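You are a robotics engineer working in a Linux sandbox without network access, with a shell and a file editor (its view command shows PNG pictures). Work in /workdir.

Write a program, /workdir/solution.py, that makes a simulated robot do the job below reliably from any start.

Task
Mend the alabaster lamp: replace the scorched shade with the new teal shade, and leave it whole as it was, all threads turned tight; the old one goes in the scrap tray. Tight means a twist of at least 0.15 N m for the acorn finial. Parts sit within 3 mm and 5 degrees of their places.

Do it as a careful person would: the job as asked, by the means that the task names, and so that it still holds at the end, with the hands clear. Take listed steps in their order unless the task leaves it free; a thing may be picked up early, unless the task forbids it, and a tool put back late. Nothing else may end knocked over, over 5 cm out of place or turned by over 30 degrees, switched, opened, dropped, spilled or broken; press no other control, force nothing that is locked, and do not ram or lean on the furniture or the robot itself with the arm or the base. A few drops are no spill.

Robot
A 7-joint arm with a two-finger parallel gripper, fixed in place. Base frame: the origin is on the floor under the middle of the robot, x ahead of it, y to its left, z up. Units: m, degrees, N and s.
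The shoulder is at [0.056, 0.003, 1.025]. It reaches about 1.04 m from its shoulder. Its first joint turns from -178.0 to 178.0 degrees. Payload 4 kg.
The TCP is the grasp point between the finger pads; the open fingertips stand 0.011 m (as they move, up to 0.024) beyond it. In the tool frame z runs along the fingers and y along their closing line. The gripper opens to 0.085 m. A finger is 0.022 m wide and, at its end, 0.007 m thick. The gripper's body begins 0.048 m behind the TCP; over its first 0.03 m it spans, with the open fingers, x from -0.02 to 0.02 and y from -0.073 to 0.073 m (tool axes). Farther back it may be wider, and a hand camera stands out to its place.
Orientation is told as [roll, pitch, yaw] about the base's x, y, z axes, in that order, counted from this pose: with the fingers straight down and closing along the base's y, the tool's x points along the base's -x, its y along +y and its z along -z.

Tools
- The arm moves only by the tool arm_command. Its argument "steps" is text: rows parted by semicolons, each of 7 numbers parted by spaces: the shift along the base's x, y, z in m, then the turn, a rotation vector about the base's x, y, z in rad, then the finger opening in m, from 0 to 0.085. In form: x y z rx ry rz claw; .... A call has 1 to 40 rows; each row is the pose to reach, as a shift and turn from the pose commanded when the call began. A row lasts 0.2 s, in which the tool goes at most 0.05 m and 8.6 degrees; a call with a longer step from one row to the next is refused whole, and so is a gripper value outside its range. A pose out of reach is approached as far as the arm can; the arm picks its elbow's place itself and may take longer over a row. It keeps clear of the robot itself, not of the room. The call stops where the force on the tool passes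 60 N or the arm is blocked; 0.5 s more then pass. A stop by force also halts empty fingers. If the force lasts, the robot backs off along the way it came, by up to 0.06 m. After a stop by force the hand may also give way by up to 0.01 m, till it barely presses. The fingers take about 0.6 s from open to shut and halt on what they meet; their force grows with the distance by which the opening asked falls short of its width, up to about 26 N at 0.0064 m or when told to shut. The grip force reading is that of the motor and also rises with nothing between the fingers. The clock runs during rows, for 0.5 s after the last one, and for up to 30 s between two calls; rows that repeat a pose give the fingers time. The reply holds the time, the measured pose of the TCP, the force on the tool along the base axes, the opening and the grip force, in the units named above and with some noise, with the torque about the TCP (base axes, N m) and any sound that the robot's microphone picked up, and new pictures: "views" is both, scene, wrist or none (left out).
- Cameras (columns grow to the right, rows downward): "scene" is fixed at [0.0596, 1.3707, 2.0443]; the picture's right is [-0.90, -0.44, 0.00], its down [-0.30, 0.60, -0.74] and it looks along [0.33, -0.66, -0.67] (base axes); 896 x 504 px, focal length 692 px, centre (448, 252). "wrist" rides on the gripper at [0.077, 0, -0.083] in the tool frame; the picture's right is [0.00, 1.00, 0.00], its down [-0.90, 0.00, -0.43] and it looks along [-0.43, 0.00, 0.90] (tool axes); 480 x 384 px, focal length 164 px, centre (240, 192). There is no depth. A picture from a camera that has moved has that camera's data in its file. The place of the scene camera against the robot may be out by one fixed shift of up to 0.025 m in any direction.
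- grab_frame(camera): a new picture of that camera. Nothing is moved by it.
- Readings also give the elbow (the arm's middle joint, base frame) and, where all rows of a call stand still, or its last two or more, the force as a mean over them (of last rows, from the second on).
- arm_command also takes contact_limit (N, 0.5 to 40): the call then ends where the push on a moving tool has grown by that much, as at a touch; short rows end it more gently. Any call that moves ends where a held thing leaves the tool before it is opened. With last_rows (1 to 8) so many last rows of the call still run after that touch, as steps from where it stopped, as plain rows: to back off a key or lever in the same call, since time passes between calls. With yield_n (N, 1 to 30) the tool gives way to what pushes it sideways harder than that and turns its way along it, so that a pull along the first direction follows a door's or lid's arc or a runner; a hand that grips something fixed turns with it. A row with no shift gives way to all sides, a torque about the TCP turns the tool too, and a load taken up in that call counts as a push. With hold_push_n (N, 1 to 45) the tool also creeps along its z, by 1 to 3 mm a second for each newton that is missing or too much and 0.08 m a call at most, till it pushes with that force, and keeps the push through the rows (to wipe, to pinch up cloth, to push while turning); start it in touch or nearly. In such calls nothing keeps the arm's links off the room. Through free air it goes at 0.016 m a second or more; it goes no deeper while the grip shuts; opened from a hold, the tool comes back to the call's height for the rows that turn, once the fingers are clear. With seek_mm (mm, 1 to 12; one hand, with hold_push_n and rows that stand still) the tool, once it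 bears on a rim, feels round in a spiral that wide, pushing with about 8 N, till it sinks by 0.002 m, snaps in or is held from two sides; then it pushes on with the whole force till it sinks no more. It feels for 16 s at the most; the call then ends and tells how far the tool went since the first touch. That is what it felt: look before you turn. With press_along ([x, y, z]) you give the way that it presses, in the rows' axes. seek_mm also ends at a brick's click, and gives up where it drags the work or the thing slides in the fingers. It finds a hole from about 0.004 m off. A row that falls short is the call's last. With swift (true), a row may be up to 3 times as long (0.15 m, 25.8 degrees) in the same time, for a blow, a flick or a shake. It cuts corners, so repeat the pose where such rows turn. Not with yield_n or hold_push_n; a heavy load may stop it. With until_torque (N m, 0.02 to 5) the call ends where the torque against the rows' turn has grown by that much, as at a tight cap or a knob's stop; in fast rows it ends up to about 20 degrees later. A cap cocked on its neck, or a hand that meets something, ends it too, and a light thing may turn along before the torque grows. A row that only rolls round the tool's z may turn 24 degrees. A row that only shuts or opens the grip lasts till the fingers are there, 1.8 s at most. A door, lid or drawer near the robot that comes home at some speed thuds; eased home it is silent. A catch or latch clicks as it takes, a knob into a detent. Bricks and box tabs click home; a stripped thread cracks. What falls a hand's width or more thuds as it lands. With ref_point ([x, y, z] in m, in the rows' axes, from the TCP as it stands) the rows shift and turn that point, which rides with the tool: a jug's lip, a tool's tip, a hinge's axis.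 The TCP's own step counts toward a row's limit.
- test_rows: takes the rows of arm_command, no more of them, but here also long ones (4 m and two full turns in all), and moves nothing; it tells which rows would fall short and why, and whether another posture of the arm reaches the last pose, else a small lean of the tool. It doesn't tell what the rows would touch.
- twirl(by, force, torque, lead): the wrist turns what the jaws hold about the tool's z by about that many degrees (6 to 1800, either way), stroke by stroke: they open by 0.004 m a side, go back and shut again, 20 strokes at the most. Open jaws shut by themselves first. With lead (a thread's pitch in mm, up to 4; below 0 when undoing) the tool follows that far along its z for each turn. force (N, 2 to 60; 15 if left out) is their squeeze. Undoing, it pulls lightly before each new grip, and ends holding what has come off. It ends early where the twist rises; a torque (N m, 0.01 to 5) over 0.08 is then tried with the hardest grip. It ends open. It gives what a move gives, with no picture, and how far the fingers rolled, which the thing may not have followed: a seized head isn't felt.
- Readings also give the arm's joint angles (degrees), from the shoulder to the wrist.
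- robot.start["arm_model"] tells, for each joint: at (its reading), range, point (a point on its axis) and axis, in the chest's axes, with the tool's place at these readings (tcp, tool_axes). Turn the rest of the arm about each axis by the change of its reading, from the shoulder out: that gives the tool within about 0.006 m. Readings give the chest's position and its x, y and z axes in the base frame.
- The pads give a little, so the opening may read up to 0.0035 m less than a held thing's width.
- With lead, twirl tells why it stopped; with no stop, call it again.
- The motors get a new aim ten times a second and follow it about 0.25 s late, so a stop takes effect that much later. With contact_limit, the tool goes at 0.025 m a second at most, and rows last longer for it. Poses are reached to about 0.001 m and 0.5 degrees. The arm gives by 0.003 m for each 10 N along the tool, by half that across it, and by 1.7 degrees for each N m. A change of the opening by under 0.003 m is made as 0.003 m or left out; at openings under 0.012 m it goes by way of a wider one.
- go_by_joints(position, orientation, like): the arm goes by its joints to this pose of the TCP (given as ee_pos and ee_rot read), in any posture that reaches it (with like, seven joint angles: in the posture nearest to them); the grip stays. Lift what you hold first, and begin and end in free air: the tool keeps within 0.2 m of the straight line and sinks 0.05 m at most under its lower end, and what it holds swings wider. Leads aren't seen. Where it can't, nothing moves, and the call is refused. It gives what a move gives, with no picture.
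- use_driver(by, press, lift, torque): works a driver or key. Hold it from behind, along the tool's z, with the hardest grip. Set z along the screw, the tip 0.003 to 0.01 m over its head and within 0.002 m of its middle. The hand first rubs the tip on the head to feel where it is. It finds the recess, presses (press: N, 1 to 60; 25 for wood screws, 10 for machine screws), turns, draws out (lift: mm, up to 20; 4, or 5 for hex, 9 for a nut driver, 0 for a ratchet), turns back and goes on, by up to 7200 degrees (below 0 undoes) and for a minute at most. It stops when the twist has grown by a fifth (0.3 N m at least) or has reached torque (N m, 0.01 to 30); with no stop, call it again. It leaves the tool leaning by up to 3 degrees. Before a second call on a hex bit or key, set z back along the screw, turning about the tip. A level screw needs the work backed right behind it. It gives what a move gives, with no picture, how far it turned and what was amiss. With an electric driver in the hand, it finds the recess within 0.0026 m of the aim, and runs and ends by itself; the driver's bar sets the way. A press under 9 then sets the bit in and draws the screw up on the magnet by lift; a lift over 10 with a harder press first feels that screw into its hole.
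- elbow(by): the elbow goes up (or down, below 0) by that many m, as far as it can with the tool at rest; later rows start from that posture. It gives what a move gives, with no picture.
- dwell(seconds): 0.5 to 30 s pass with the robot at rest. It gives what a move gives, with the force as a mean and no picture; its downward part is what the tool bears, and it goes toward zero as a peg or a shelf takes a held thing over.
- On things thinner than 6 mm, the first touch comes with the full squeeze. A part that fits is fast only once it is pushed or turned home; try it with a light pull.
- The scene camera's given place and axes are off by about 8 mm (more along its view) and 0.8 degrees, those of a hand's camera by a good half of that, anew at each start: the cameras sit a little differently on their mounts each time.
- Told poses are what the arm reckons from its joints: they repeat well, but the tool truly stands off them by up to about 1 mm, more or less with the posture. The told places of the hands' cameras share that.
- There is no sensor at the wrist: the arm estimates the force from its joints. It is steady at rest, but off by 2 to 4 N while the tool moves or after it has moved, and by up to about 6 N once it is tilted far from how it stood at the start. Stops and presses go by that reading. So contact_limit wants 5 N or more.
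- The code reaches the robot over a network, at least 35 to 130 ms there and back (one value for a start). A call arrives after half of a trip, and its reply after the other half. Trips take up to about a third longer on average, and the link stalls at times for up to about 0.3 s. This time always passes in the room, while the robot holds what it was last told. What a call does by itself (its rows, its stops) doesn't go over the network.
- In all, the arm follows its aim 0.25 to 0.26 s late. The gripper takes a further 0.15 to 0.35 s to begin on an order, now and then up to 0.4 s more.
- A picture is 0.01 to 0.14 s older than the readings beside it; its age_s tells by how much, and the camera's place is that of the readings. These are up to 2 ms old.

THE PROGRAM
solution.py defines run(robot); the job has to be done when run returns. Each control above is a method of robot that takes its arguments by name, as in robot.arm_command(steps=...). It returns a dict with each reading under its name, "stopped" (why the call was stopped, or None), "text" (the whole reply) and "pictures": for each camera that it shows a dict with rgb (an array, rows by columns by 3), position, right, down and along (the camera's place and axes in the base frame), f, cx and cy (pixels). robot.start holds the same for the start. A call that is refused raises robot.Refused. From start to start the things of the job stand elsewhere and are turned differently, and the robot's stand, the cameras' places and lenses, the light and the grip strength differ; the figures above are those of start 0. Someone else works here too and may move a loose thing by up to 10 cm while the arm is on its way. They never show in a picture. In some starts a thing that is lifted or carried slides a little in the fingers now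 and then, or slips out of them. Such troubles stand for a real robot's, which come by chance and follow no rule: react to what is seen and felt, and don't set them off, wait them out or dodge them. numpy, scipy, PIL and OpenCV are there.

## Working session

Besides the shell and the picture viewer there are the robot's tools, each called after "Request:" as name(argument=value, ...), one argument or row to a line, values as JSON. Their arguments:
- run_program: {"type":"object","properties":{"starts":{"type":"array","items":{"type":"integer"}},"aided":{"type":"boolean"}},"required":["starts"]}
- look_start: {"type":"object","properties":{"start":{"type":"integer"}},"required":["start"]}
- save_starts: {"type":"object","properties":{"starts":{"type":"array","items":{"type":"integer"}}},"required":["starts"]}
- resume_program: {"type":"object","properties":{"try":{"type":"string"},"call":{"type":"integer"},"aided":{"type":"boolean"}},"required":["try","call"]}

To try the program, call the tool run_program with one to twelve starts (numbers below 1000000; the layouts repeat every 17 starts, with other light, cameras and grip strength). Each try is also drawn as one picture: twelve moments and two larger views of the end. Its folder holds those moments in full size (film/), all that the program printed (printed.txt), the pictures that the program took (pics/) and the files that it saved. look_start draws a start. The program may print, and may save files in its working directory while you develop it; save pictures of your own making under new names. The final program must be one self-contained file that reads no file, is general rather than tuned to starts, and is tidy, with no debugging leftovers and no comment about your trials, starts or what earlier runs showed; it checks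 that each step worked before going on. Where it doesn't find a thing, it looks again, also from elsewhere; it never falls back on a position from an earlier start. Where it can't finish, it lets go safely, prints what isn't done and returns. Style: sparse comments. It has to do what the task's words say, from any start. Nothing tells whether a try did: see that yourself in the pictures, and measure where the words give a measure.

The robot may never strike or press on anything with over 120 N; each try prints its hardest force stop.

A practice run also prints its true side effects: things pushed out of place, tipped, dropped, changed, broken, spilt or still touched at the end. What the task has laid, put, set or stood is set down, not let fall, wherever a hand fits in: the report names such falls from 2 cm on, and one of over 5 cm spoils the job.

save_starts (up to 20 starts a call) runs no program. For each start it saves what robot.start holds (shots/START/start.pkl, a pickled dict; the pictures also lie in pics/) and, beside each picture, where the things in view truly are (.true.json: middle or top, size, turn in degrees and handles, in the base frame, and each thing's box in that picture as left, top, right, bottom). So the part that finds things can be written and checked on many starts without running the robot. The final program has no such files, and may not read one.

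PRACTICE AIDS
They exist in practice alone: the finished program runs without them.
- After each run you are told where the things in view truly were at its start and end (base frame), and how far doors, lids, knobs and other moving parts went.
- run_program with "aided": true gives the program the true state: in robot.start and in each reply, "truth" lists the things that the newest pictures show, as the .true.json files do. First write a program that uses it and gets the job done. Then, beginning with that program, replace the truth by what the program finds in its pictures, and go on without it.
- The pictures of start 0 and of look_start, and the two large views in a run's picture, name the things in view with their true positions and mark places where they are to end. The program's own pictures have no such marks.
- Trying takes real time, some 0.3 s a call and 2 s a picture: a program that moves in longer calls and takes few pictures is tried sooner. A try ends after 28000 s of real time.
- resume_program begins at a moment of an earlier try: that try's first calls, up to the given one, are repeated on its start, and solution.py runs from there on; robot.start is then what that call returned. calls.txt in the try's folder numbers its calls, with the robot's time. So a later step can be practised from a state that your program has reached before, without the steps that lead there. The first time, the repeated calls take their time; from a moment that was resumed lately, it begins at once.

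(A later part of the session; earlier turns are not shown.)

```bash
cd /workdir/dev; cat job.py
```

```text
def fit_shade(view, foot):
    return refine(view, [HUB, SKIRT] + RIM, foot, free=range(5), windows=(5, 3, 1.5))


def find_top(view, near):
    """A shade's pose from close above, where its top hides its skirt: by its hub, rim and spokes. Or None."""
    foot, scores = search(view, [HUB], near, 0.022)
    pose, _ = fit_shade(view, foot)
    return pose if scores[0] > 0.15 and spoke_heading(view, pose)[1] > 8 else None


class Bench:
    """What the hand's camera has learnt of the table and the things on it."""

    def __init__(self, robot, arm):
        self.robot, self.arm = robot, arm
        self.mount, self.balance = np.zeros(3), None
        self.table = self.lamp = self.tray = None
        self.stack, self.places = [OLD, DISC, ROSETTE, FINIAL], {}
        self.cells = grid(arm.shoulder[:2] + [0.5, 0.0], 0.7, 0.01)
        self.bare = np.zeros(len(self.cells), bool)

    def look(self):
        picture = self.robot.grab_frame(camera="wrist")["pictures"]["wrist"]
        if self.balance is None:
            rgb = picture["rgb"].reshape(-1, 3) + 1.0
            bright = rgb[rgb.mean(1) >= np.percentile(rgb.mean(1), 60)]
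            grey = np.median(bright[np.argsort(bright[:, 0] / bright[:, 2])[:len(bright) // 2]], 0)
            self.balance = grey[1] / grey
        return View(picture, self.arm, self.balance, self.mount)

    def overviews(self):
        """Pictures of the whole table, each from another place."""
        arm = self.arm
        for x, y, z in ((0.45, 0.08, 0.2), (0.42, 0.32, 0.15), (0.45, -0.2, 0.15), (0.54, 0.1, 0.12)):
            place = arm.shoulder + [x, y, z]
            arm.move(at(arm.aim, max(arm.aim[2], place[2] - 0.04)))
            arm.move(place, yaw=180.0, lean=10.0, claw=OPEN)
            yield self.look()

    def on_lamp(self, part):
        return at(self.lamp, self.table + part.seat)

    def note_bare(self, view):
        if NEW in self.places:
            self.find_lying(view, NEW, 0.13)
        view.hide_round(LAMP_RINGS, at(self.lamp, self.table))
        pixels = view.pixel(np.c_[self.cells, np.full(len(self.cells), self.table)])
        steep = np.linalg.norm(self.cells - view.eye[:2], axis=1) < 1.3 * (view.eye[2] - self.table)
        seen = steep & (sample(view.clear, pixels) > 0.99)
        self.bare[seen] = sample(cv2.medianBlur(view.colour("bare"), 5), pixels)[seen] > 0.4

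    def obstacles(self, without, now=False):
        """What stands in the hand's way now, or else what will once both shades are in their places."""
        places = self.places if now else {OLD: self.tray[0], **self.places}
        things = [(xy, part.rings) for part, xy in places.items() if part is not without]
        things.append((self.lamp, BARE_LAMP_RINGS if now and not self.stack else LAMP_RINGS))
        return things + [(xy, RIM_POST) for xy in tray_rim(*self.tray)]

    def in_tray(self, xy, margin):
        centre, turn = self.tray
        return np.abs((xy - centre) @ np.array([heading(turn), heading(turn + 90)]).T).max(-1) < TRAY_HALF - margin

    def room(self, p, part, yaws, lean=0.0, now=False):
        """The gap between the hand at p and all but that part, for each of these yaws."""
        balls = p + np.array([HAND[:, :3] @ self.arm.axes(p, yaw, lean).T for yaw in yaws])
        low = balls[..., 2] - HAND[:, 3] - self.table
        gaps = [np.linalg.norm(balls[..., :2] - xy, axis=-1) - np.interp(low, rings[:, 1], rings[:, 0], right=-1.0)
                for xy, rings in self.obstacles(part, now)]
        return np.min(np.array(gaps) - HAND[:, 3], (0, 2))

    def roomiest_yaw(self, p, part, lean=0.0, now=False):
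        """The yaw at which the hand at p has the most room, and that room."""
        turns = np.arange(-120.0, 121.0, 10.0) * (0.5 if lean else 1.0)
        room = self.room(p, part, self.arm.easy_yaw(p) + turns, lean, now)
        best = np.argmax(np.minimum(room, 0.03) - 1e-4 * abs(turns))
        return self.arm.easy_yaw(p) + turns[best], room[best]

    def is_hemmed_in(self, part):
        """Whether the part lies where the hand can't get at it once the shades are in their places."""
        return self.roomiest_yaw(at(self.places[part], self.table + part.grip), part)[1] < 0

    def as_image(self, marked):
        side = int(np.sqrt(len(self.cells)))
        return marked.reshape(side, side).astype(np.uint8)

    def depth_in(self, marked):
        """How far each cell lies from the border of the marked ones."""
        return 0.01 * cv2.distanceTransform(self.as_image(marked), cv2.DIST_L2, 5).ravel() - 0.005

    def table_top(self):
        labels = cv2.connectedComponents(self.as_image(self.bare))[1]
        top = self.as_image(labels == np.argmax(np.bincount(labels.ravel(), self.bare)))
        return cv2.fillConvexPoly(top, cv2.convexHull(cv2.findNonZero(top)), 1)

    def vacate(self, part):
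        """Counts the place of a part that has been taken up as bare."""
        xy = self.places.pop(part)
        self.bare |= (np.linalg.norm(self.cells - xy, axis=1) < part.radius + 0.04) & (self.table_top().ravel() > 0)

    def free_spot(self, part, near, roomy=False):
        """A place on the bare table, in upright reach and close to near, with room for the part and the hand.

        What can roll is kept from the table's edge. A roomy place also lets the hand turn about, or lie low."""
        room = self.depth_in(self.bare & ~self.in_tray(self.cells, -0.01))
        for xy, rings in self.obstacles(part):
            room = np.minimum(room, np.linalg.norm(self.cells - xy, axis=1) - rings[0, 0])
        room -= part.radius
        radius = np.linalg.norm(self.cells - self.arm.shoulder[:2], axis=1)
        merit = np.minimum(room, 0.05) - 0.1 * np.linalg.norm(self.cells - near, axis=1)
        merit -= 0.2 * np.maximum(radius - 0.6, 0)
        if part.resting:
            merit += 0.5 * np.minimum(self.depth_in(self.table_top()), 0.2)
        if NEW in self.places and part is not NEW:
            spare = self.places[NEW]
            inward = self.arm.shoulder[:2] + heading(self.arm.azimuth(spare)) * min(self.arm.radius(spare), 0.66)
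            merit -= np.maximum(0.14 + part.radius - np.linalg.norm(self.cells - inward, axis=1), 0)
        fit = np.flatnonzero((room > 0.01) & (radius > (0.57 if roomy else 0.36)) & (radius < 0.69))
        spots = []
        for cell in fit[np.argsort(-merit[fit])][:None if roomy else 600:4]:
            p = at(self.cells[cell], self.table + part.grip)
            yaw, gap = self.roomiest_yaw(p, part)
            if roomy:
                yaw = self.arm.easy_yaw(p)
                gap = min(self.room(p, part, [yaw + turn], lean)[0]
                          for turn, lean in ((0, 0), (180, 0), (0, LOW_LEAN / 2), (0, LOW_LEAN), UNDERHAND))
            if gap > 0.005:
                spots.append((merit[cell] + 3 * min(gap, 0.02), cell, yaw))
        if not spots:
            raise Trouble(f"there is no free place for the {part.name}")
        _, cell, yaw = max(spots)
        return self.cells[cell], yaw

    def find(self, view, part, centre, reach):
        """The part's pose if it shows within reach of centre, else None."""
        taken = [self.lamp] + [xy for other, xy in self.places.items() if other.spoked and other is not part]

        def allowed(places):
            far = np.linalg.norm(places - self.arm.shoulder[:2], axis=1)
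            gap = np.linalg.norm(places[:, None] - taken, axis=2).min(1)
            return (far > 0.25) & (far < 0.98) & (gap > 0.035 + part.radius)

        foot, scores = search(view, part.cues, centre, reach, allowed)
        pose, share = refine(view, part.edges, foot)
        return pose if np.all(scores > part.least) and (part.spoked or share > 0.25) else None

    def find_lying(self, view, part, reach):
        """The pose of a part that stands on the table or in the tray, tried nearest to its last known place first."""
        sizes = [size for size in (0.012, 0.13) if size < reach] + [reach]
        poses = (self.find(view, part, at(self.places[part], self.table + rise), size)
                 for size in sizes for rise in ((0.0, 0.015) if part.spoked else (0.0,)))
        pose = next((pose for pose in poses if pose is not None), None)
        if part.spoked and view.eye[2] < self.table + 0.3:
            pose = find_top(view, at(self.places[part], self.table + 0.005) if pose is None else pose[:3])
        if pose is not None:
            self.places[part] = pose[:2]
        return pose

    def seek(self, part):
        for view in self.overviews():
            if self.find_lying(view, part, 0.7) is not None:
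                return
        raise Mislaid(f"the {part.name} is not to be seen standing on the table")

    def glints(self, view, part):
        """Places on the table or in the tray at which the view shows what may be this small part."""
        for other, xy in self.places.items():
            if other is not part:
                view.hide_round(HUB.rings if other.spoked else other.rings[-1:], at(xy, self.table), 0.004)
        view.hide_round(np.array([(0.012, 0.18), (0.012, 0.22)]), at(self.lamp, self.table), 0.003)
        found = []
        for area, ray in patches(view, part.resting.colour):
            depth = (view.eye[2] - self.table - 0.01) / -ray[2]
            place = at(view.eye + depth * ray, self.table)
            around = view.pixel(place + [at(0.03 * heading(turn), 0) for turn in range(0, 360, 30)])
            in_tray = self.in_tray(place[:2], 0.0)
            lies_low = in_tray or sample(view.colour("bare"), around).mean() > 0.2
            if lies_low and 0.1 < area * (depth / view.f / part.radius) ** 2 < 10 and self.arm.radius(place) < 0.95:
                match = part.resting.match(view, place)
                if match and match[0].min() < 0.004:
                    found.append((match[0].min(), *(place + TRAY_FLOOR * in_tray * UP)))
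        return [np.array(place) for _, *place in sorted(found)]

    def seek_tray(self):
        for view in self.overviews():
            self.tray = find_tray(view, self.table, self.lamp, 0.6)
            if self.tray is not None:
                return
        raise Trouble("the scrap tray is not to be seen")

    def seek_lamp(self):
        for view in self.overviews():
            foot = find_lamp(view)
            if foot is not None:
                return view, foot
        raise Trouble("the lamp is not to be seen")

    def sight_disc(self, foot):
        """Views of the disc from close above with the hand at three turns, and where it shows in each."""
        views, feet = [], []
        for rise, turn in ((0.14, 0), (0.07, 90), (0.07, -90), (0.07, 0)):
            place = foot if len(feet) < 2 else feet[0]
            self.arm.move(place + rise * UP, yaw=self.arm.easy_yaw(place) + turn)
            views.append(self.look())
            start, scores = search(views[-1], LAMP_TOP, foot, 0.02)
            pose, share = refine(views[-1], [PLATE], start, free=(0, 1, 2), windows=(4, 3, 1.5))
            if scores.min() < 0.2 or share < 0.3:
                raise Setback("the lamp's top doesn't show clearly")
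            foot = pose[:3]
            feet.append(foot)
        return views[1:], feet[1:]

    def survey(self):
        """Finds the things, the camera's true place on the hand, and by a touch on the disc the table's height."""
        arm = self.arm
        arm.unfold(10.0)
        overview, foot = self.seek_lamp()
        views, feet = self.sight_disc(foot)
        foot = np.mean(feet[:2], 0)
        arm.move(foot + 0.05 * UP, claw=0.045, step=0.01)
        felt = arm.feel_down(foot[2] + 0.005, step=0.001)
        height = arm.position[2] - 0.0217 - 0.003
        arm.move(foot + 0.08 * UP, step=0.01)
        mount, self.lamp, misfit = calibrate(views, feet, height)
        if not felt or misfit > 0.0025:
            raise Setback("the diffuser disc isn't where it was seen")
        self.mount, self.table = self.mount + mount, height - DISC.seat
        overview.eye = overview.eye + mount @ overview.axes
        self.tray = find_tray(overview, self.table, self.lamp, 0.6)
        if self.tray is None:
            self.seek_tray()
        self.places[NEW] = self.lamp
        if self.find_lying(overview, NEW, 0.7) is None:
            self.seek(NEW)
        self.note_bare(overview)


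class Job:
    def __init__(self, robot):
        self.arm = Arm(robot)
        self.bench = Bench(robot, self.arm)
        self.held = None
        self.offset = np.zeros(3)
        self.spoke_yaw = None
        self.astray = set()
        self.screwed = THREAD

    # Moving

    def check_hold(self):
        part = self.held
        if part and (self.arm.lost_hold or not part.widths[0] <= self.arm.width <= part.widths[1]):
            self.bench.places[part] = (self.arm.position + self.hanging())[:2]
            self.held = None
            self.astray.add(part)
            raise Setback(f"the {part.name} left the fingers")

    def go(self, *targets, **options):
        arrived = self.arm.move(*targets, **options)
        self.check_hold()
        if not arrived:
            raise Setback("the arm was stopped on its way")

    def feel(self, target, force=5.0, step=0.0015, **options):
        """Goes gently; tells whether something was met."""
        met = not self.arm.move(target, step=step, contact_limit=force, **options)
        self.check_hold()
        return met

    def clear_height(self):
        """The height of the TCP at which the hand and what it holds pass over the stud, even if that has slid."""
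        part = self.held
        return self.bench.table + STUD_TOP + (part.grip + (0.03 if part.spoked else 0.022) if part else 0.055)

    def travel(self, target, **options):
        """Goes over the lamp's top to a place above target, and down to it."""
        arm = self.arm
        if arm.contorted and not self.held:
            arm.unfold(arm.azimuth(target))
        high = max(self.clear_height(), target[2])
        way = [at(arm.aim, target[2]), target] if self.held and target[2] > arm.aim[2] else [target]
        if np.linalg.norm((target - arm.aim)[:2]) > 0.03:
            way = [at(arm.aim, max(high, arm.aim[2])), at(target, high), target]
        self.go(*way, step=0.02 if self.held else 0.03, **options)
        arm.raise_elbow()

    def descend(self, target, **options):
        """Like travel, but feels its way down, for places where something unknown may stand."""
        self.travel(at(target, max(target[2], self.bench.table + 0.285)), **options)
        if self.feel(target, force=8.0, step=0.005, lean=options.get("lean", 0.0)):
            self.go(self.arm.aim + 0.02 * UP, lean=self.arm.lean)

    def hanging(self, yaw=None):
        """From the TCP to the held part's foot."""
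        if yaw is None:
            return self.arm.turn.apply(self.offset)
        return Rotation.from_euler("z", yaw, degrees=True).apply(self.offset)

    def shut_on(self, part, foot):
        arm = self.arm
        arm.jaws(0.0)
< truncated lines 304-562 >
...0.15:
            return False
        bench.lamp = pose[:2]
        return True

    def over_lamp(self, rise, aside=0.0, **options):
        """Goes over the lamp's axis and gives a picture in which that axis was found."""
        arm, bench = self.arm, self.bench
        for _ in range(4):
            before = bench.lamp
            yaw = options.setdefault("yaw", arm.easy_yaw(before))
            shift = aside * heading(yaw) - (self.hanging(yaw)[:2] if self.held else 0)
            self.travel(at(before + shift, bench.table + rise), **options)
            view = bench.look()
            if self.held:
                rings = self.held.rings[-1:] if self.held.spoked else self.held.rings
                view.hide_round(rings, arm.position + self.hanging())
            if not (self.fix_lamp(view) or self.fix_lamp(view, 0.13)):
                aside += 0.015
            elif np.linalg.norm(bench.lamp - before) < 0.006:
                return view
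        raise Trouble("the lamp's top is not to be seen")

    def comes_up(self, rise=0.011):
        """Pulls lightly on the gripped part, and eases off again if the lamp holds it."""
        start = self.arm.aim
        if self.feel(start + rise * UP, force=8.0, step=max(0.001, rise / 12)):
            self.go(start, step=0.002)
            return False
        return True

    def stroke(self, degrees):
        """Turns the gripped finial in one go, following its thread; undoing, with a light pull."""
        arm = self.arm
        pull = 0.0013 * (degrees < 0) * UP
        arm.move(arm.aim + pull)
        arm.move(arm.aim - degrees * PITCH * UP, yaw=arm.yaw - degrees)
        arm.move(arm.aim - pull)
        self.screwed += degrees

    def finial_foot(self):
        return self.bench.on_lamp(FINIAL) + np.clip(THREAD - self.screwed, 0, THREAD) * PITCH * UP

    def straddle(self):
        """Brings the open fingers round the finial on its thread; tells whether they got there."""
        return not self.feel(self.finial_foot() + (FINIAL.grip + 0.001) * UP, force=7.0, step=0.003)

    def loosen(self):
        """Starts the finial while bearing down on it, so that a tight one doesn't take the lamp along."""
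        arm = self.arm
        arm.jaws(0.0)
        arm.move(arm.aim - 0.004 * UP)
        arm.move(arm.aim, yaw=arm.yaw + 45)
        arm.move(arm.aim + 0.004 * UP)
        self.screwed -= 45

    def unscrew(self):
        """Undoes the finial. Let go at the thread's end it catches again, so the last strokes are made in one grip."""
        arm, bench = self.arm, self.bench
        self.over_lamp(0.28, claw=0.045)
        if not self.straddle():
            raise Setback("the fingers met the finial")
        if self.screwed >= THREAD:
            self.loosen()
        for _ in range(6):
            if self.screwed > 150:
                stop = arm.twirl(by=-float(min(self.screwed - 90, 900)), lead=-1, force=30)
                self.screwed = 0.0 if "come off" in stop else self.screwed + arm.state["fingers rolled"]
        arm.jaws(FINIAL.opening)
        self.go(self.finial_foot() + FINIAL.grip * UP, yaw=arm.easy_yaw(bench.lamp) - 130, step=0.002)
        if self.shut_on(FINIAL, self.finial_foot()):
            bench.stack.pop()
            for degrees in (np.clip(self.screwed + 25, 40, 175), 40, 40, 40):
                self.stroke(-degrees)
                left, self.screwed = self.screwed, 0.0
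                if self.comes_up() and self.comes_up(0.014):
                    return
                self.screwed = left
            bench.stack.append(FINIAL)
            self.let_go()
        raise Setback("the finial didn't come off")

    def take_off(self, part):
        """Draws the uppermost part straight up off the stud."""
        arm, bench = self.arm, self.bench
        view = self.over_lamp(0.275, claw=part.opening)
        foot = bench.on_lamp(part)
        grips = self.spoke_grips(view, np.r_[foot, 0, 0]) if part.spoked else [(foot + part.grip * UP, arm.yaw, 0.0)]
        for p, yaw, _ in grips:
            if part.spoked:
                self.go(at(p, arm.aim[2]), yaw=yaw)
            if not self.feel(p, force=7.0, step=0.003) and self.shut_on(part, foot):
                bench.stack.pop()
                self.spoke_yaw = yaw
                if self.comes_up(min(self.clear_height() - p[2], 0.045)):
                    return self.go(at(p, self.clear_height()), step=0.015)
                bench.stack.append(part)
                self.let_go(0.0)
            self.go(at(arm.aim, bench.table + 0.275))
        raise Setback(f"the {part.name} didn't come off")

    def put_down(self):
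        """Lowers what is held till it rests on something, and lets go."""
        arm, bench = self.arm, self.bench
        self.feel(at(arm.aim, bench.table + self.held.grip - 0.01), step=0.003, lean=arm.lean)
        bench.places[self.held] = (arm.position + self.hanging())[:2]
        self.let_go()

    def set_down(self, xy, yaw, slack):
        """Lowers the held part till it stands, and lets go; unless it touches more than slack too soon."""
        arm, bench, part = self.arm, self.bench, self.held
        rest = at(xy, bench.table) - self.hanging(yaw)
        self.travel(rest + 0.11 * UP, yaw=yaw)
        blocked = self.feel(rest + (slack + 0.003) * UP, force=8.0, step=0.005)
        if blocked or (self.feel(rest - 0.012 * UP) and arm.position[2] > rest[2] + slack):
            self.go(rest + 0.13 * UP)
            return False
        bench.places[part] = xy
        self.let_go()
        return True

    def lay_aside(self):
        arm, bench, part = self.arm, self.bench, self.held
        view = bench.look()
        view.hide_round(part.rings, arm.position + self.hanging())
        bench.note_bare(view)
        for slack in SLACKS:
            xy, yaw = bench.free_spot(part, bench.lamp)
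            if self.set_down(xy, yaw, slack):
                bench.find_lying(bench.look(), part, 0.012)
                return
            bench.bare &= np.linalg.norm(bench.cells - xy, axis=1) > 0.04
        raise Trouble(f"the {part.name} can't be laid aside")

    def scrap(self):
        arm, bench = self.arm, self.bench
        for slack in SLACKS:
            xy = bench.tray[0]
            yaw = arm.easy_yaw(xy) + np.clip(wrap(arm.yaw - arm.easy_yaw(arm.aim)), -60, 60)
            if self.set_down(xy, yaw, slack):
                break
            view = bench.look()
            view.hide_round(OLD.rings, arm.position + self.hanging())
            bench.tray = find_tray(view, bench.table, xy, 0.13) or bench.tray
        else:
            raise Trouble("the scorched shade doesn't go into the tray")
        if not self.scrapped():
            raise Setback("the scorched shade isn't in the tray")

    def scrapped(self):
        arm, bench = self.arm, self.bench
        xy, yaw = bench.tray[0], arm.easy_yaw(bench.tray[0])
        self.travel(at(xy + 0.05 * heading(yaw), bench.table + 0.27), yaw=yaw)
        view = bench.look()
        pose = bench.find_lying(view, OLD, 0.13)
        view.hide_round(OLD.rings, at(bench.places[OLD], bench.table))
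        bench.tray = find_tray(view, bench.table, xy, 0.13) or bench.tray
        return pose is not None and bench.in_tray(pose[:2], OLD.radius - 0.004)

    def fix_held(self, view):
        """Measures where the held part sits in the fingers; tells whether it shows there and hangs straight."""
        arm, part = self.arm, self.held
        taken = arm.position + self.hanging()
        if part.spoked:
            view.hide_round(HUB.rings, taken, 0.008, clear=1.0)
            feet = (search(view, [HUB], taken - slide * UP, 0.004)[0] for slide in (0.0, 0.007, 0.014, 0.021))
            pose, share = max((fit_shade(view, foot) for foot in feet), key=lambda fit: fit[1])
            foot = hub_of(pose) - SPOKE_HEIGHT * UP
            straight = share > 0.3 and np.degrees(np.hypot(*pose[3:])) < 3.5
        else:
            foot, scores = search(view, part.edges, taken, 0.004)
            straight = scores[0] > 0.15
            if part is DISC:
                foot = refine(view, part.edges, foot, free=(0, 1, 2), windows=(5, 3, 1.5))[0][:3]
        foot = refine(view, [HUB] if part.spoked else part.edges, foot)[0][:3]
        self.offset = self.offset + arm.turn.inv().apply(foot - taken)
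        return straight

    def put_on(self, part):
        """Threads the held part on to the stud, feeling for it touch by touch, and lowers it to its seat."""
        arm, bench = self.arm, self.bench
        yaw = self.spoke_yaw if part.spoked else arm.easy_yaw(bench.lamp)
        high = self.clear_height() - bench.table
        straight = not part.spoked or self.fix_held(self.over_lamp(high, part.aside, yaw=yaw))
        entry = STUD_TOP - SPOKE_HEIGHT * part.spoked
        seat, spacing = (entry - 0.002, 0.0012) if part is FINIAL else (part.seat, 0.0016)
        for count in (7, 19, 37) if straight else ():
            self.over_lamp(entry + 0.016 - self.hanging(yaw)[2], part.aside, yaw=yaw)
            if not self.fix_held(bench.look()):
                break
            for nudge in NUDGES[:count]:
                base = at(bench.lamp + spacing * nudge, bench.table) - self.hanging(yaw)
                self.go(at(base, arm.aim[2]), base + (entry + 0.005) * UP, yaw=yaw, step=0.006)
                self.feel(base + (seat - 0.002) * UP, step=0.001)
                height = arm.position[2] - base[2]
                if self.is_on(part, height - seat, max(0.008, entry + 0.006 - height)):
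                    return bench.stack.append(part)
                self.offset[2] -= np.clip(height - entry - 0.0006, 0.0, 0.003)
        self.lay_aside()
        if part.resting:
            self.astray.add(part)
        raise Setback(f"the {part.name} doesn't go on to the stud as it is held")

    def is_on(self, part, short, rise):
        """Whether the part went well down the stud, or the finial took the thread. If not, it is lifted again."""
        if part is not FINIAL:
            return short < 0.01 or not self.comes_up(rise)
        self.screwed = 0.0
        if short > 0.0012 and self.comes_up():
            return False
        self.stroke(140)
        if self.comes_up():
            self.screwed = 0.0
        return self.screwed > 0

    def screw(self):
        arm, bench = self.arm, self.bench
        self.held, firm = None, 0
        arm.jaws(FINIAL.opening)
        for _ in range(8):
            self.straddle()
            stop = arm.twirl(by=900, lead=1, force=30, torque=TIGHT)
            self.screwed += arm.state["fingers rolled"]
            firm = firm + 1 if "torque" in stop else 0
            if firm == 2 or (stop and not firm):
                break
        arm.jaws(0.045)
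        self.go(at(arm.aim, bench.table + 0.275), step=0.01)
        if firm < 2 or self.screwed < THREAD - 180:
            raise Trouble("the finial didn't turn down tight")

    # The steps

    def attempt(self, step, *arguments):
        for _ in range(7):
            try:
                return step(*arguments)
            except Setback as setback:
                print(f"Trying again: {setback}.")
                reason = setback
        raise Trouble(reason)

    def acquire(self, part):
        if part in self.astray:
            self.regain(part)
        if self.held is None and part in self.bench.stack:
            if part is FINIAL:
                self.unscrew()
            else:
                self.take_off(part)
        if self.held is None:
            self.fetch(part)

    def remove(self, part):
        with suppress(Mislaid):
            if part in self.astray:
                self.regain(part)
            if part in self.bench.stack or self.held:
                self.acquire(part)
                self.lay_aside()

    def discard(self):
        if OLD in self.astray:
            self.regain(OLD)
        if self.held or OLD in self.bench.stack or not self.scrapped():
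            self.acquire(OLD)
            self.scrap()

    def gather(self):
        """With the shade off, looks again for what fell, and brings out what the new shade would cover."""
        for part in (DISC, ROSETTE, FINIAL):
            with suppress(Mislaid):
                if part in self.astray:
                    self.regain(part)
                if part not in self.bench.places or self.bench.is_hemmed_in(part):
                    self.acquire(part)
                    self.lay_aside()

    def fit(self, part):
        bench = self.bench
        self.acquire(part)
        self.put_on(part)
        if part is FINIAL:
            return self.screw()
        self.let_go(bench.table + 0.275 - self.arm.aim[2])
        if not self.sits(self.look_down(bench.lamp), part):
            bench.places[bench.stack.pop()] = bench.lamp
            self.astray.add(part)
            raise Setback(f"the {part.name} doesn't sit on the lamp")

    def inspect(self):
        self.discard()
        view = self.over_lamp(0.29, claw=OPEN)
        if not (self.sits(view, FINIAL) and self.sits(view, DISC)):
            raise Trouble("the lamp doesn't look whole")

    def leave_in_tray(self):
        self.travel(at(self.bench.tray[0], self.clear_height()))
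        self.put_down()

    def plan(self):
        """The steps from the lamp as it stands to the mended one."""
        upper = [part for part in self.bench.stack if part is not OLD]
        steps = [(f"taking off the {part.name}", self.remove, part) for part in reversed(upper)]
        steps += [("scrapping the scorched shade", self.discard), ("gathering the parts", self.gather)]
        steps += [(f"fitting the {part.name}", self.fit, part) for part in (NEW, DISC, ROSETTE, FINIAL)]
        return steps + [("the last check", self.inspect)]

    def withdraw(self):
        """Sets down what is held, and takes the hand clear."""
        arm = self.arm
        for way in (self.lay_aside, self.leave_in_tray, self.put_down):
            with suppress(Trouble, arm.robot.Refused):
                if self.held:
                    way()
        with suppress(arm.robot.Refused):
            arm.move(at(arm.aim, max(arm.aim[2], arm.shoulder[2] + 0.03)))
            arm.move(arm.shoulder + at(0.42 * heading(arm.azimuth(arm.aim)), 0.15), claw=OPEN)


def run(robot):
    job = Job(robot)
    steps = [("finding the things", job.bench.survey)] + job.plan()
    may_strip = True
    try:
        while steps:
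            try:
                job.attempt(*steps[0][1:])
                steps.pop(0)
            except Mislaid as reason:
                if not may_strip or NEW not in job.bench.stack or FINIAL in job.bench.stack:
                    raise
                print(f"Taking the shade off again: {reason}.")
                steps, may_strip = job.plan(), False
        print("The lamp is mended.")
    except (Trouble, robot.Refused) as reason:
        print(f"Stopped: {reason}. Not done: {', '.join(step[0] for step in steps)}.")
    job.withdraw()
```

```bash
cd /workdir/dev; sed -n 300,566p job.py
```

```text
    def shut_on(self, part, foot):
        arm = self.arm
        arm.jaws(0.0)
        if not part.widths[0] <= arm.width <= part.widths[1]:
            arm.jaws(part.opening)
            return False
        self.held, self.offset = part, arm.turn.inv().apply(foot - arm.position)
        self.offset[1] *= arm.lean > 0
        return True

    def let_go(self, rise=0.06):
        arm = self.arm
        arm.jaws(self.held.opening)
        self.held = None
        self.go(arm.aim - rise * arm.axes(arm.aim, arm.yaw, arm.lean)[:, 2], lean=arm.lean, step=0.015)

    # Taking hold

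    def spoke_grips(self, view, pose):
        """Pinches on a shade's spokes as (TCP, yaw, lean), the handiest first."""
        arm = self.arm
        first, clarity = spoke_heading(view, pose)
        if clarity < 8:
            raise Setback("the shade's spokes don't show")
        easy, grips = arm.easy_yaw(pose), []
        for turn in sorted(wrap(first + np.array([0, 120, 240]) - easy), key=abs):
            lean = arm.lean_needed(pose[:3] + at(0.026 * heading(easy + turn), 0.125), 0.985)
            lean = lean and max(lean, 4.0)
            out = 0.026 + 0.008 * np.sin(np.radians(lean))
            p = pose[:3] + tilt_matrix(pose) @ at(out * heading(easy + turn), NEW.grip)
            run, side = heading(easy + turn - arm.easy_yaw(p))
            grips.append((p, arm.easy_yaw(p) + np.degrees(np.arctan2(side, run * np.cos(np.radians(lean)))), lean))
        return grips

    def table_grip(self, view, part, pose):
        if part.spoked:
            return self.spoke_grips(view, pose)[0]
        p = pose[:3] + part.grip * UP
        lean = self.arm.lean_needed(p + 0.03 * UP, 0.985)
        lean = lean and max(lean, 4.0)
        yaw, room = self.bench.roomiest_yaw(p, part, lean, now=True)
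        if room < -0.008:
            raise Mislaid(f"there is no room for the hand at the {part.name}")
        return p + 0.011 * np.sin(np.radians(lean)) * UP, yaw, lean

    def pick(self, part):
        """Takes a part from the table or the tray, looking again up to the last moment. Tells the hand's lean."""
        arm, bench = self.arm, self.bench
        xy = bench.places[part]
        lean = arm.lean_needed(at(xy, bench.table + part.grip + 0.06))
        back = heading(arm.easy_yaw(xy)) * (0.026 * part.spoked + 0.1 * np.sin(np.radians(lean)))
        yaw = arm.easy_yaw(xy) if part.spoked else self.table_grip(None, part, at(xy, bench.table))[1]
        self.travel(at(xy + back, bench.table + (0.19 if part.spoked else 0.15)), yaw=yaw, lean=lean, claw=part.opening)
        view = bench.look()
        pose = bench.find_lying(view, part, 0.25)
        if pose is None:
            self.astray.add(part)
            raise Setback(f"the {part.name} isn't standing where it was")
        if np.linalg.norm(pose[:2] - xy) > 0.04:
            raise Setback(f"the {part.name} has been moved")
        p, yaw, lean = self.table_grip(view, part, pose)
        axis = arm.axes(p, yaw, lean)[:, 2]
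        self.go(at(p - 0.05 * axis, arm.aim[2]), yaw=yaw, lean=lean)
        for depth, leeway in ((0.05, 0.006), (0.0, 0.004)):
            met = self.feel(p - depth * axis, force=7.0, step=0.005 if depth else 0.003, lean=lean)
            seen = None if met else bench.find_lying(bench.look(), part, 0.012)
            if seen is None or np.linalg.norm((hub_of(seen) - hub_of(pose))[:2]) > leeway:
                break
            p, pose = p + hub_of(seen) - hub_of(pose), seen
        else:
            if self.shut_on(part, pose[:3]):
                bench.vacate(part)
                return lean
        if part.resting:
            self.astray.add(part)
        self.go(p - 0.09 * axis, lean=lean)
        raise Setback(f"the {part.name} isn't where it was")

    def fetch(self, part):
        """Gets a part into the upright hand; one that stands too far off is first set down nearer."""
        arm, bench = self.arm, self.bench
        while lean := self.pick(part):
            xy, _ = bench.free_spot(part, (arm.position + self.hanging())[:2])
            floor, turn = arm.aim[2], arm.azimuth(xy) - arm.azimuth(arm.aim)
            goal = xy - Rotation.from_euler("z", turn, degrees=True).apply(self.hanging())[:2]
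            self.go(arm.aim + 0.035 * UP - at(0.03 * heading(arm.azimuth(arm.aim)), 0), lean=lean, step=0.01)
            if self.feel(at(goal, floor + 0.035), force=8.0, step=0.005, yaw=arm.yaw + turn, lean=lean):
                xy = (arm.position + self.hanging())[:2]
            self.feel(at(arm.aim, floor - 0.004), lean=lean)
            bench.places[part] = xy
            self.let_go()
        self.go(arm.aim + 0.03 * UP, step=0.01)

    # What has fallen

    def look_down(self, xy):
        self.travel(at(xy, self.bench.table + 0.29), yaw=self.arm.easy_yaw(xy), claw=OPEN)
        return self.bench.look()

    def study(self, part, place):
        """From three sides: the middle and the axis of the small part that lies at place, or None."""
        arm, bench = self.arm, self.bench
        matches, reliefs = [], []
        for turn in (-95, 95, 175):
            yaw = arm.easy_yaw(place) + turn
            for rise, aside in ((0.07, 0.037), (0.17, 0.06), (0.285, 0.05)):
                p = at(place[:2] - aside * heading(yaw), bench.table + rise)
                p += at(0.1 * np.sin(np.radians(arm.lean_needed(p))) * heading(arm.easy_yaw(p)), 0.0)
                if bench.room(p, part, [yaw], arm.lean_needed(p), now=True)[0] > 0.025:
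                    break
            self.descend(p, yaw=yaw, claw=OPEN)
            view = bench.look()
            match = part.resting.match(view, place)
            if match and match[0].min() < 0.0012:
                place = at(match[1][np.argmin(match[0])], place[2])
                matches.append(match)
                reliefs.append(relief(view, place + 0.009 * UP))
        if matches:
            misfits, middles = (np.array(values) for values in zip(*matches))
            best = np.argmin((misfits ** 2).sum(0))
            if misfits[:, best].mean() < 0.0012 and np.ptp(middles[:, best], axis=0).max() < 0.012:
                overturned = part is ROSETTE and best == 0 and np.median(reliefs) < 0.11
                return middles[:, best].mean(0), -UP if overturned else part.resting.axes[best]
        return None

    def spot(self, part):
        """Where and how a small part lies: its middle, its axis, and the level under it."""
        bench = self.bench
        if DISC in bench.stack and np.linalg.norm(bench.places[part] - bench.lamp) < 0.15:
            foot, scores = search(self.look_down(bench.lamp), part.cues, at(bench.lamp, bench.table + DISC_TOP), 0.06,
                                  lambda places: abs(np.linalg.norm(places - bench.lamp, axis=1) - 0.039) < 0.014)
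            if scores[0] > part.least[0]:
                return foot + 0.005 * UP, UP, foot[2]
        for view in chain([self.look_down(bench.places[part])], bench.overviews()):
            places = bench.glints(view, part)
            bench.note_bare(view)
            for place in places[:3]:
                if found := self.study(part, place):
                    bench.places[part] = found[0][:2]
                    return *found, place[2]
        raise Mislaid(f"the {part.name} is not to be seen")

    def take_fallen(self, part, middle, axis, level):
        """Grips a small part across its axis as far as room and reach allow; one that is upside down, aslant."""
        arm, bench = self.arm, self.bench
        lean = arm.lean_needed(middle + 0.05 * UP, 0.985)
        easy, along = arm.easy_yaw(middle), np.degrees(np.arctan2(-axis[1], -axis[0]))
        yaws = easy + np.arange(-175.0, 176.0, 5.0)
        if axis[2] < -0.9 and level == bench.table and 0.5 < arm.radius(middle) < 0.8 and bench.room(
                at(middle, level + 0.025), part, [easy + UNDERHAND[0]], UNDERHAND[1], now=True)[0] > 0:
            yaws, lean, merit = [easy + UNDERHAND[0]], UNDERHAND[1], [1.0]
        elif level > bench.table + 0.1:
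            out = middle[:2] - bench.lamp
            merit = -abs(wrap(yaws - np.degrees(np.arctan2(out[1], out[0])), 180)) - 0.01 * abs(yaws - easy)
        else:
            room = bench.room(at(middle, level + 0.025), part, yaws, lean, now=True)
            askew = (abs(wrap(yaws - along, 180)) + 0.12 * abs(wrap(yaws - along))) * (abs(axis[2]) < 0.9)
            strain = 0.01 * abs(yaws - easy) + 20 * np.maximum(abs(yaws - easy) * lean / 30 - 45, 0)
            merit = 5000 * np.minimum(room, 0.006) + 20000 * np.minimum(room, 0.0) - askew - strain
            if room[np.argmax(merit)] < -0.02:
                raise Mislaid(f"there is no room for the hand at the {part.name}")
        yaw = yaws[np.argmax(merit)]
        axes = arm.axes(middle, yaw, lean)
        clearance = abs(axes[2]) @ [0.011, part.opening / 2 + 0.007, tip_length(part.opening)] + 0.0015
        depth = min((middle[2] - level - clearance) / axes[2, 2], 0.023 - 0.011 * np.tan(np.radians(lean)))
        p = at(middle - depth * axes[:, 2], level + clearance)
        self.descend(p - 0.04 * axes[:, 2], yaw=yaw, lean=lean, claw=part.opening)
        self.feel(p, force=6.0, lean=lean)
        if not self.shut_on(part, middle):
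            self.go(at(p - 0.1 * axes[:, 2], level + 0.1), lean=lean)
            raise Setback(f"the fingers missed the {part.name}")

    def stand_up(self, part):
        """Brings a small part on to its foot on the open table; one that lies is tipped up by leaning the hand."""
        arm, bench = self.arm, self.bench
        for _ in range(8):
            middle, axis, level = self.spot(part)
            if axis[2] > 0.9 and level == bench.table and not bench.is_hemmed_in(part):
                return
            xy, yaw = bench.free_spot(part, bench.lamp, roomy=True)
            self.take_fallen(part, middle, axis, level)
            forward, sideways, down = axis @ arm.turn.as_matrix() @ FLIP
            tilt = np.degrees(np.arctan2(forward, -down)) % 360
            tips = abs(sideways) < 0.6 and 45 < tilt < 170
            lean = 0.0 if not tips else LOW_LEAN if tilt < LOW_LEAN + part.resting.steady else min(tilt - 90, LOW_LEAN)
            self.go(at(arm.aim, arm.aim[2] + 0.04), lean=arm.lean, step=0.01)
            self.travel(at(xy, bench.table + 0.1), yaw=yaw + 175 * (forward < -0.5))
            self.go(at(xy, bench.table + 0.06), lean=lean)
            self.feel(at(xy, bench.table + 0.015), lean=lean)
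            bench.places[part] = xy
            self.let_go()
            self.go(at(arm.aim, bench.table + 0.17))
        raise Mislaid(f"the {part.name} can't be stood upright")

    def lift_off_foot(self, part):
        """If a shade has fallen round the lamp's foot, lifts it by the spoke farthest from the harp."""
        arm, bench = self.arm, self.bench
        view = self.look_down(bench.lamp + 0.12 * heading(arm.easy_yaw(bench.lamp)))
        foot, scores = search(view, part.cues, at(bench.lamp, bench.table + 0.004), 0.035)
        if scores[0] < 0.35 or scores[2] < part.least[2]:
            return False
        out = foot[:2] - bench.lamp
        spoke = np.degrees(np.arctan2(out[1], out[0]))
        for rise in (0.275, 0.2):
            yaw = arm.easy_yaw(foot) + np.clip(wrap(spoke + 180 - arm.easy_yaw(foot)), -172, 172)
            self.descend(at(foot[:2] + 0.04 * heading(spoke), bench.table + rise), yaw=yaw, claw=part.opening)
            view = bench.look()
            pose = find_top(view, foot)
            if pose is None:
                raise Setback(f"the {part.name}'s spokes don't show")
            foot, spoke = pose[:3], spoke + wrap(spoke_heading(view, pose)[0] - spoke, 120)
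        p = foot + tilt_matrix(pose) @ at(0.037 * heading(spoke), part.grip)
        if not self.feel(at(p, arm.aim[2])) and not self.feel(p, force=7.0, step=0.003) and self.shut_on(part, foot):
            free = bench.lamp + 0.03 * heading(spoke) - self.hanging()[:2]
            if not any(self.feel(way, force=10.0, step=0.003) for way in (
                    p + 0.015 * UP, at(free, p[2] + 0.04), at(free, self.clear_height()))):
                del bench.places[part]
                return True
            self.put_down()
        self.go(at(arm.aim, bench.table + 0.275), step=0.01)
        raise Setback(f"the {part.name} doesn't come off the lamp's foot")

    def regain(self, part):
        """Finds a part that isn't where it should be: it may have fallen back on to the stud."""
        bench = self.bench
        if self.held:
            self.put_down()
        over_stud = len(bench.stack) == part.layer and np.linalg.norm(bench.places[part] - bench.lamp) < 0.04
        if over_stud and self.sits(self.look_down(bench.lamp), part):
            bench.stack.append(part)
            del bench.places[part]
        elif part.resting:
            self.stand_up(part)
        elif part.spoked and np.linalg.norm(bench.places[part] - bench.lamp) < 0.15 and self.lift_off_foot(part):
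            if part is NEW:
                self.lay_aside()
        elif bench.find_lying(self.look_down(bench.places[part]), part, 0.25) is None:
            bench.seek(part)
        self.astray.remove(part)

    # The lamp

    def sits(self, view, part):
        cues = part.cues[:1 + part.spoked]
        scores = search(view, cues, self.finial_foot() if part is FINIAL else self.bench.on_lamp(part), 0.008)[1]
        return np.all(scores > part.least[:len(cues)])

    def fix_lamp(self, view, reach=0.012):
        """Measures the lamp's axis by what is uppermost on it."""
        bench = self.bench
        top = bench.stack[-1] if bench.stack else None
        if top is None:
            edges, foot = [SADDLE], at(bench.lamp, bench.table)
        elif top.spoked:
            edges, foot = [HUB, SKIRT] + (RIM if top is NEW else []), bench.on_lamp(top)
        else:
            edges, foot = [PLATE], bench.on_lamp(DISC)
            if top is ROSETTE:
                edges.append(Edge(ROSETTE.edges[0].rings + [0, ROSETTE.seat - DISC.seat], "copper"))
        foot, scores = search(view, edges[:2], foot, reach)
        pose, share = refine(view, edges, foot)
        if scores[0] < 0.3 or share < 0.15:
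            return False
        bench.lamp = pose[:2]
        return True
```

```bash
cd /workdir; ls runs/052_start5001 runs/052_start5001/pics | head -120; wc -l runs/052_start5001/trace.txt; cat dev/expP.py; cat dev/harness.py
```

```text
runs/052_start5001:
calls.txt
film
film.png
log.pkl
pics
printed.txt
solution.py
trace.txt

runs/052_start5001/pics:
000_scene.json
000_scene.png
000_wrist.json
000_wrist.png
006_wrist.json
006_wrist.png
008_wrist.json
008_wrist.png
011_wrist.json
011_wrist.png
014_wrist.json
014_wrist.png
016_wrist.json
016_wrist.png
022_wrist.json
022_wrist.png
045_wrist.json
045_wrist.png
052_wrist.json
052_wrist.png
054_wrist.json
054_wrist.png
060_wrist.json
060_wrist.png
067_wrist.json
067_wrist.png
069_wrist.json
069_wrist.png
075_wrist.json
075_wrist.png
081_wrist.json
081_wrist.png
084_wrist.json
084_wrist.png
097_wrist.json
097_wrist.png
099_wrist.json
099_wrist.png
103_wrist.json
103_wrist.png
105_wrist.json
105_wrist.png
110_wrist.json
110_wrist.png
112_wrist.json
112_wrist.png
113_wrist.json
113_wrist.png
121_wrist.json
121_wrist.png
124_wrist.json
124_wrist.png
127_wrist.json
127_wrist.png
130_wrist.json
130_wrist.png
136_wrist.json
136_wrist.png
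138_wrist.json
138_wrist.png
140_wrist.json
140_wrist.png
142_wrist.json
142_wrist.png
144_wrist.json
144_wrist.png
146_wrist.json
146_wrist.png
150_wrist.json
150_wrist.png
153_wrist.json
153_wrist.png
156_wrist.json
156_wrist.png
159_wrist.json
159_wrist.png
162_wrist.json
162_wrist.png
165_wrist.json
165_wrist.png
168_wrist.json
168_wrist.png
193 runs/052_start5001/trace.txt


_so, _fh = Job.shut_on, Job.fix_held
_P = {}
def _plan(job):
    if not _P:
        k = int(round(job.bench.places[NEW][1] * 1000 / 3)) % 4
        _P.update([{OLD: 0.020, NEW: 0.017}, {'miss': 1, OLD: 0.016}, {OLD: 0.018, NEW: 0.021, ROSETTE: 0.004}, {NEW: 0.011, DISC: 0.006, FINIAL: 0.011}][k], k=k)
        print('mode', k)
def so(s, part, foot):
    _plan(s)
    if part in _P and (part is OLD or foot[2] < s.bench.table + 0.05):
        d = _P.pop(part); s.arm.move(s.arm.aim + d * UP, lean=s.arm.lean); foot = foot + d * UP
    return _so(s, part, foot)
def fh(s, view):
    r = _fh(s, view)
    if s.held is NEW and _P.get('miss'):
        _P['miss'] += 1
        if _P['miss'] == 3:
            _P['miss'] = 0; s.offset[0] += 0.024
    return r
Job.shut_on, Job.fix_held = so, fh


import pickle, sys, traceback
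_run = run
def run(robot):
    LOG = []; out = open('trace.txt', 'w'); ctx = {}
    def tag(): 
        return '>'.join(f.name for f in traceback.extract_stack() if f.name in TAGS)
    TAGS = {'survey','overviews','pick','fetch','over_lamp','unscrew','take_off','set_down','lay_aside','scrap','put_on','screw','withdraw','feel','shut_on','let_go','seek','check_seat','inspect','comes_up','stroke','is_on','stand_up','regain','study','take_fallen','spot','scrapped','lift_off_foot'}
    class R:
        start = robot.start; Refused = robot.Refused
        def __getattr__(s, n):
            f = getattr(robot, n)
            def g(**k):
                r = f(**k); j = ctx.get('job')
                if n == 'grab_frame':
                    T = {x['name']: x for x in r.get('truth', [])}
                    LOG.append((f"{ctx.get('part','')}:{tag()}", {a: b for a, b in j.arm.state.items() if a not in ('pictures', 'truth')}, dict(r, mount=j.bench.mount.copy(), table=j.bench.table, lamp=j.bench.lamp, offset=j.offset.copy())))
                    ctx['T'] = T
                    print(f"  pic {len(LOG)-1} {tag()}", file=out)
                else:
                    print(f"{r['time']:.0f} {ctx.get('part','')}:{tag()} {n if n!='arm_command' else ''} {r['ee_pos']} {r['ee_rot']} w{r['grip_width']} F{r['force']} {(r['stopped'] or '')[:70]} {r.get('heard') or ''} {r.get('fingers rolled','')}", file=out)
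                out.flush(); return r
            return g
    oi = Job.__init__
    def init(s, r): oi(s, r); ctx['job'] = s
    Job.__init__ = init
    def truth(name):
        for k, x in ctx.get('T', {}).items():
            if name in k and 'centre' in x: return x
    def spy(cls, name, say):
        o = getattr(cls, name)
        def f(s, *a, **k):
            if name in ('remove', 'fit'): ctx['part'] = name[0] + a[0].name.split()[-1][:4] + ('O' if a[0] is OLD else '')
            if name == 'discard': ctx['part'] = 'rshadO'
            r = o(s, *a, **k)
            if say: print(f"    {name}: {say(s, r, *a)}", file=out)
            return r
        setattr(cls, name, f)
    mm = lambda v: np.round(np.array(v) * 1000, 1).tolist()
    def vs(name, xy):
        t = truth(name); return f" err{mm(np.array(xy[:2]) - t['centre'][:2])} tilt{t.get('tilt')}" if t else ''
    spy(Job, 'remove', None); spy(Job, 'fit', None); spy(Job, 'discard', None); spy(Job, 'lift_off_foot', lambda s, r, p: r)
    spy(Bench, 'survey', lambda s, r: f"table {s.table:.4f} mount {mm(s.mount)} lamp {mm(s.lamp)} tray {s.tray} teal {s.places[NEW]}")
    spy(Bench, 'find_lying', lambda s, r, v, p, *a: f"{p.name} " + ('None' if r is None else f"{mm(r[:3])} tilt {np.degrees(r[3:]).round(1)}" + vs(p.name, r)))
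    spy(Bench, 'free_spot', lambda s, r, p, *a: f"{p.name} {mm(r[0]-s.lamp)} yaw {r[1]:.0f}")
    spy(Job, 'fix_lamp', lambda s, r, *a: f"{r} {mm(s.bench.lamp)}" + vs('base', s.bench.lamp))
    spy(Job, 'fix_held', lambda s, r, *a: f"{r} offset {mm(s.offset)}" + vs(s.held.name, s.arm.position + s.hanging()))
    spy(Job, 'is_on', lambda s, r, p, x, y: f"{r} short {x*1000:.1f}")
    spy(Job, 'sits', lambda s, r, v, p: f"{p.name} {r}")
    spy(Job, 'study', lambda s, r, p, q: f"{p.name} at {mm(q)} " + ('None' if r is None else f"{mm(r[0])} axis {r[1].round(2)}") + f" truth {(truth(p.name) or {}).get('centre')} {(truth(p.name) or {}).get('tilt')}")
    try: _run(R())
    finally:
        pickle.dump(LOG, open('log.pkl', 'wb')); out.close()
```

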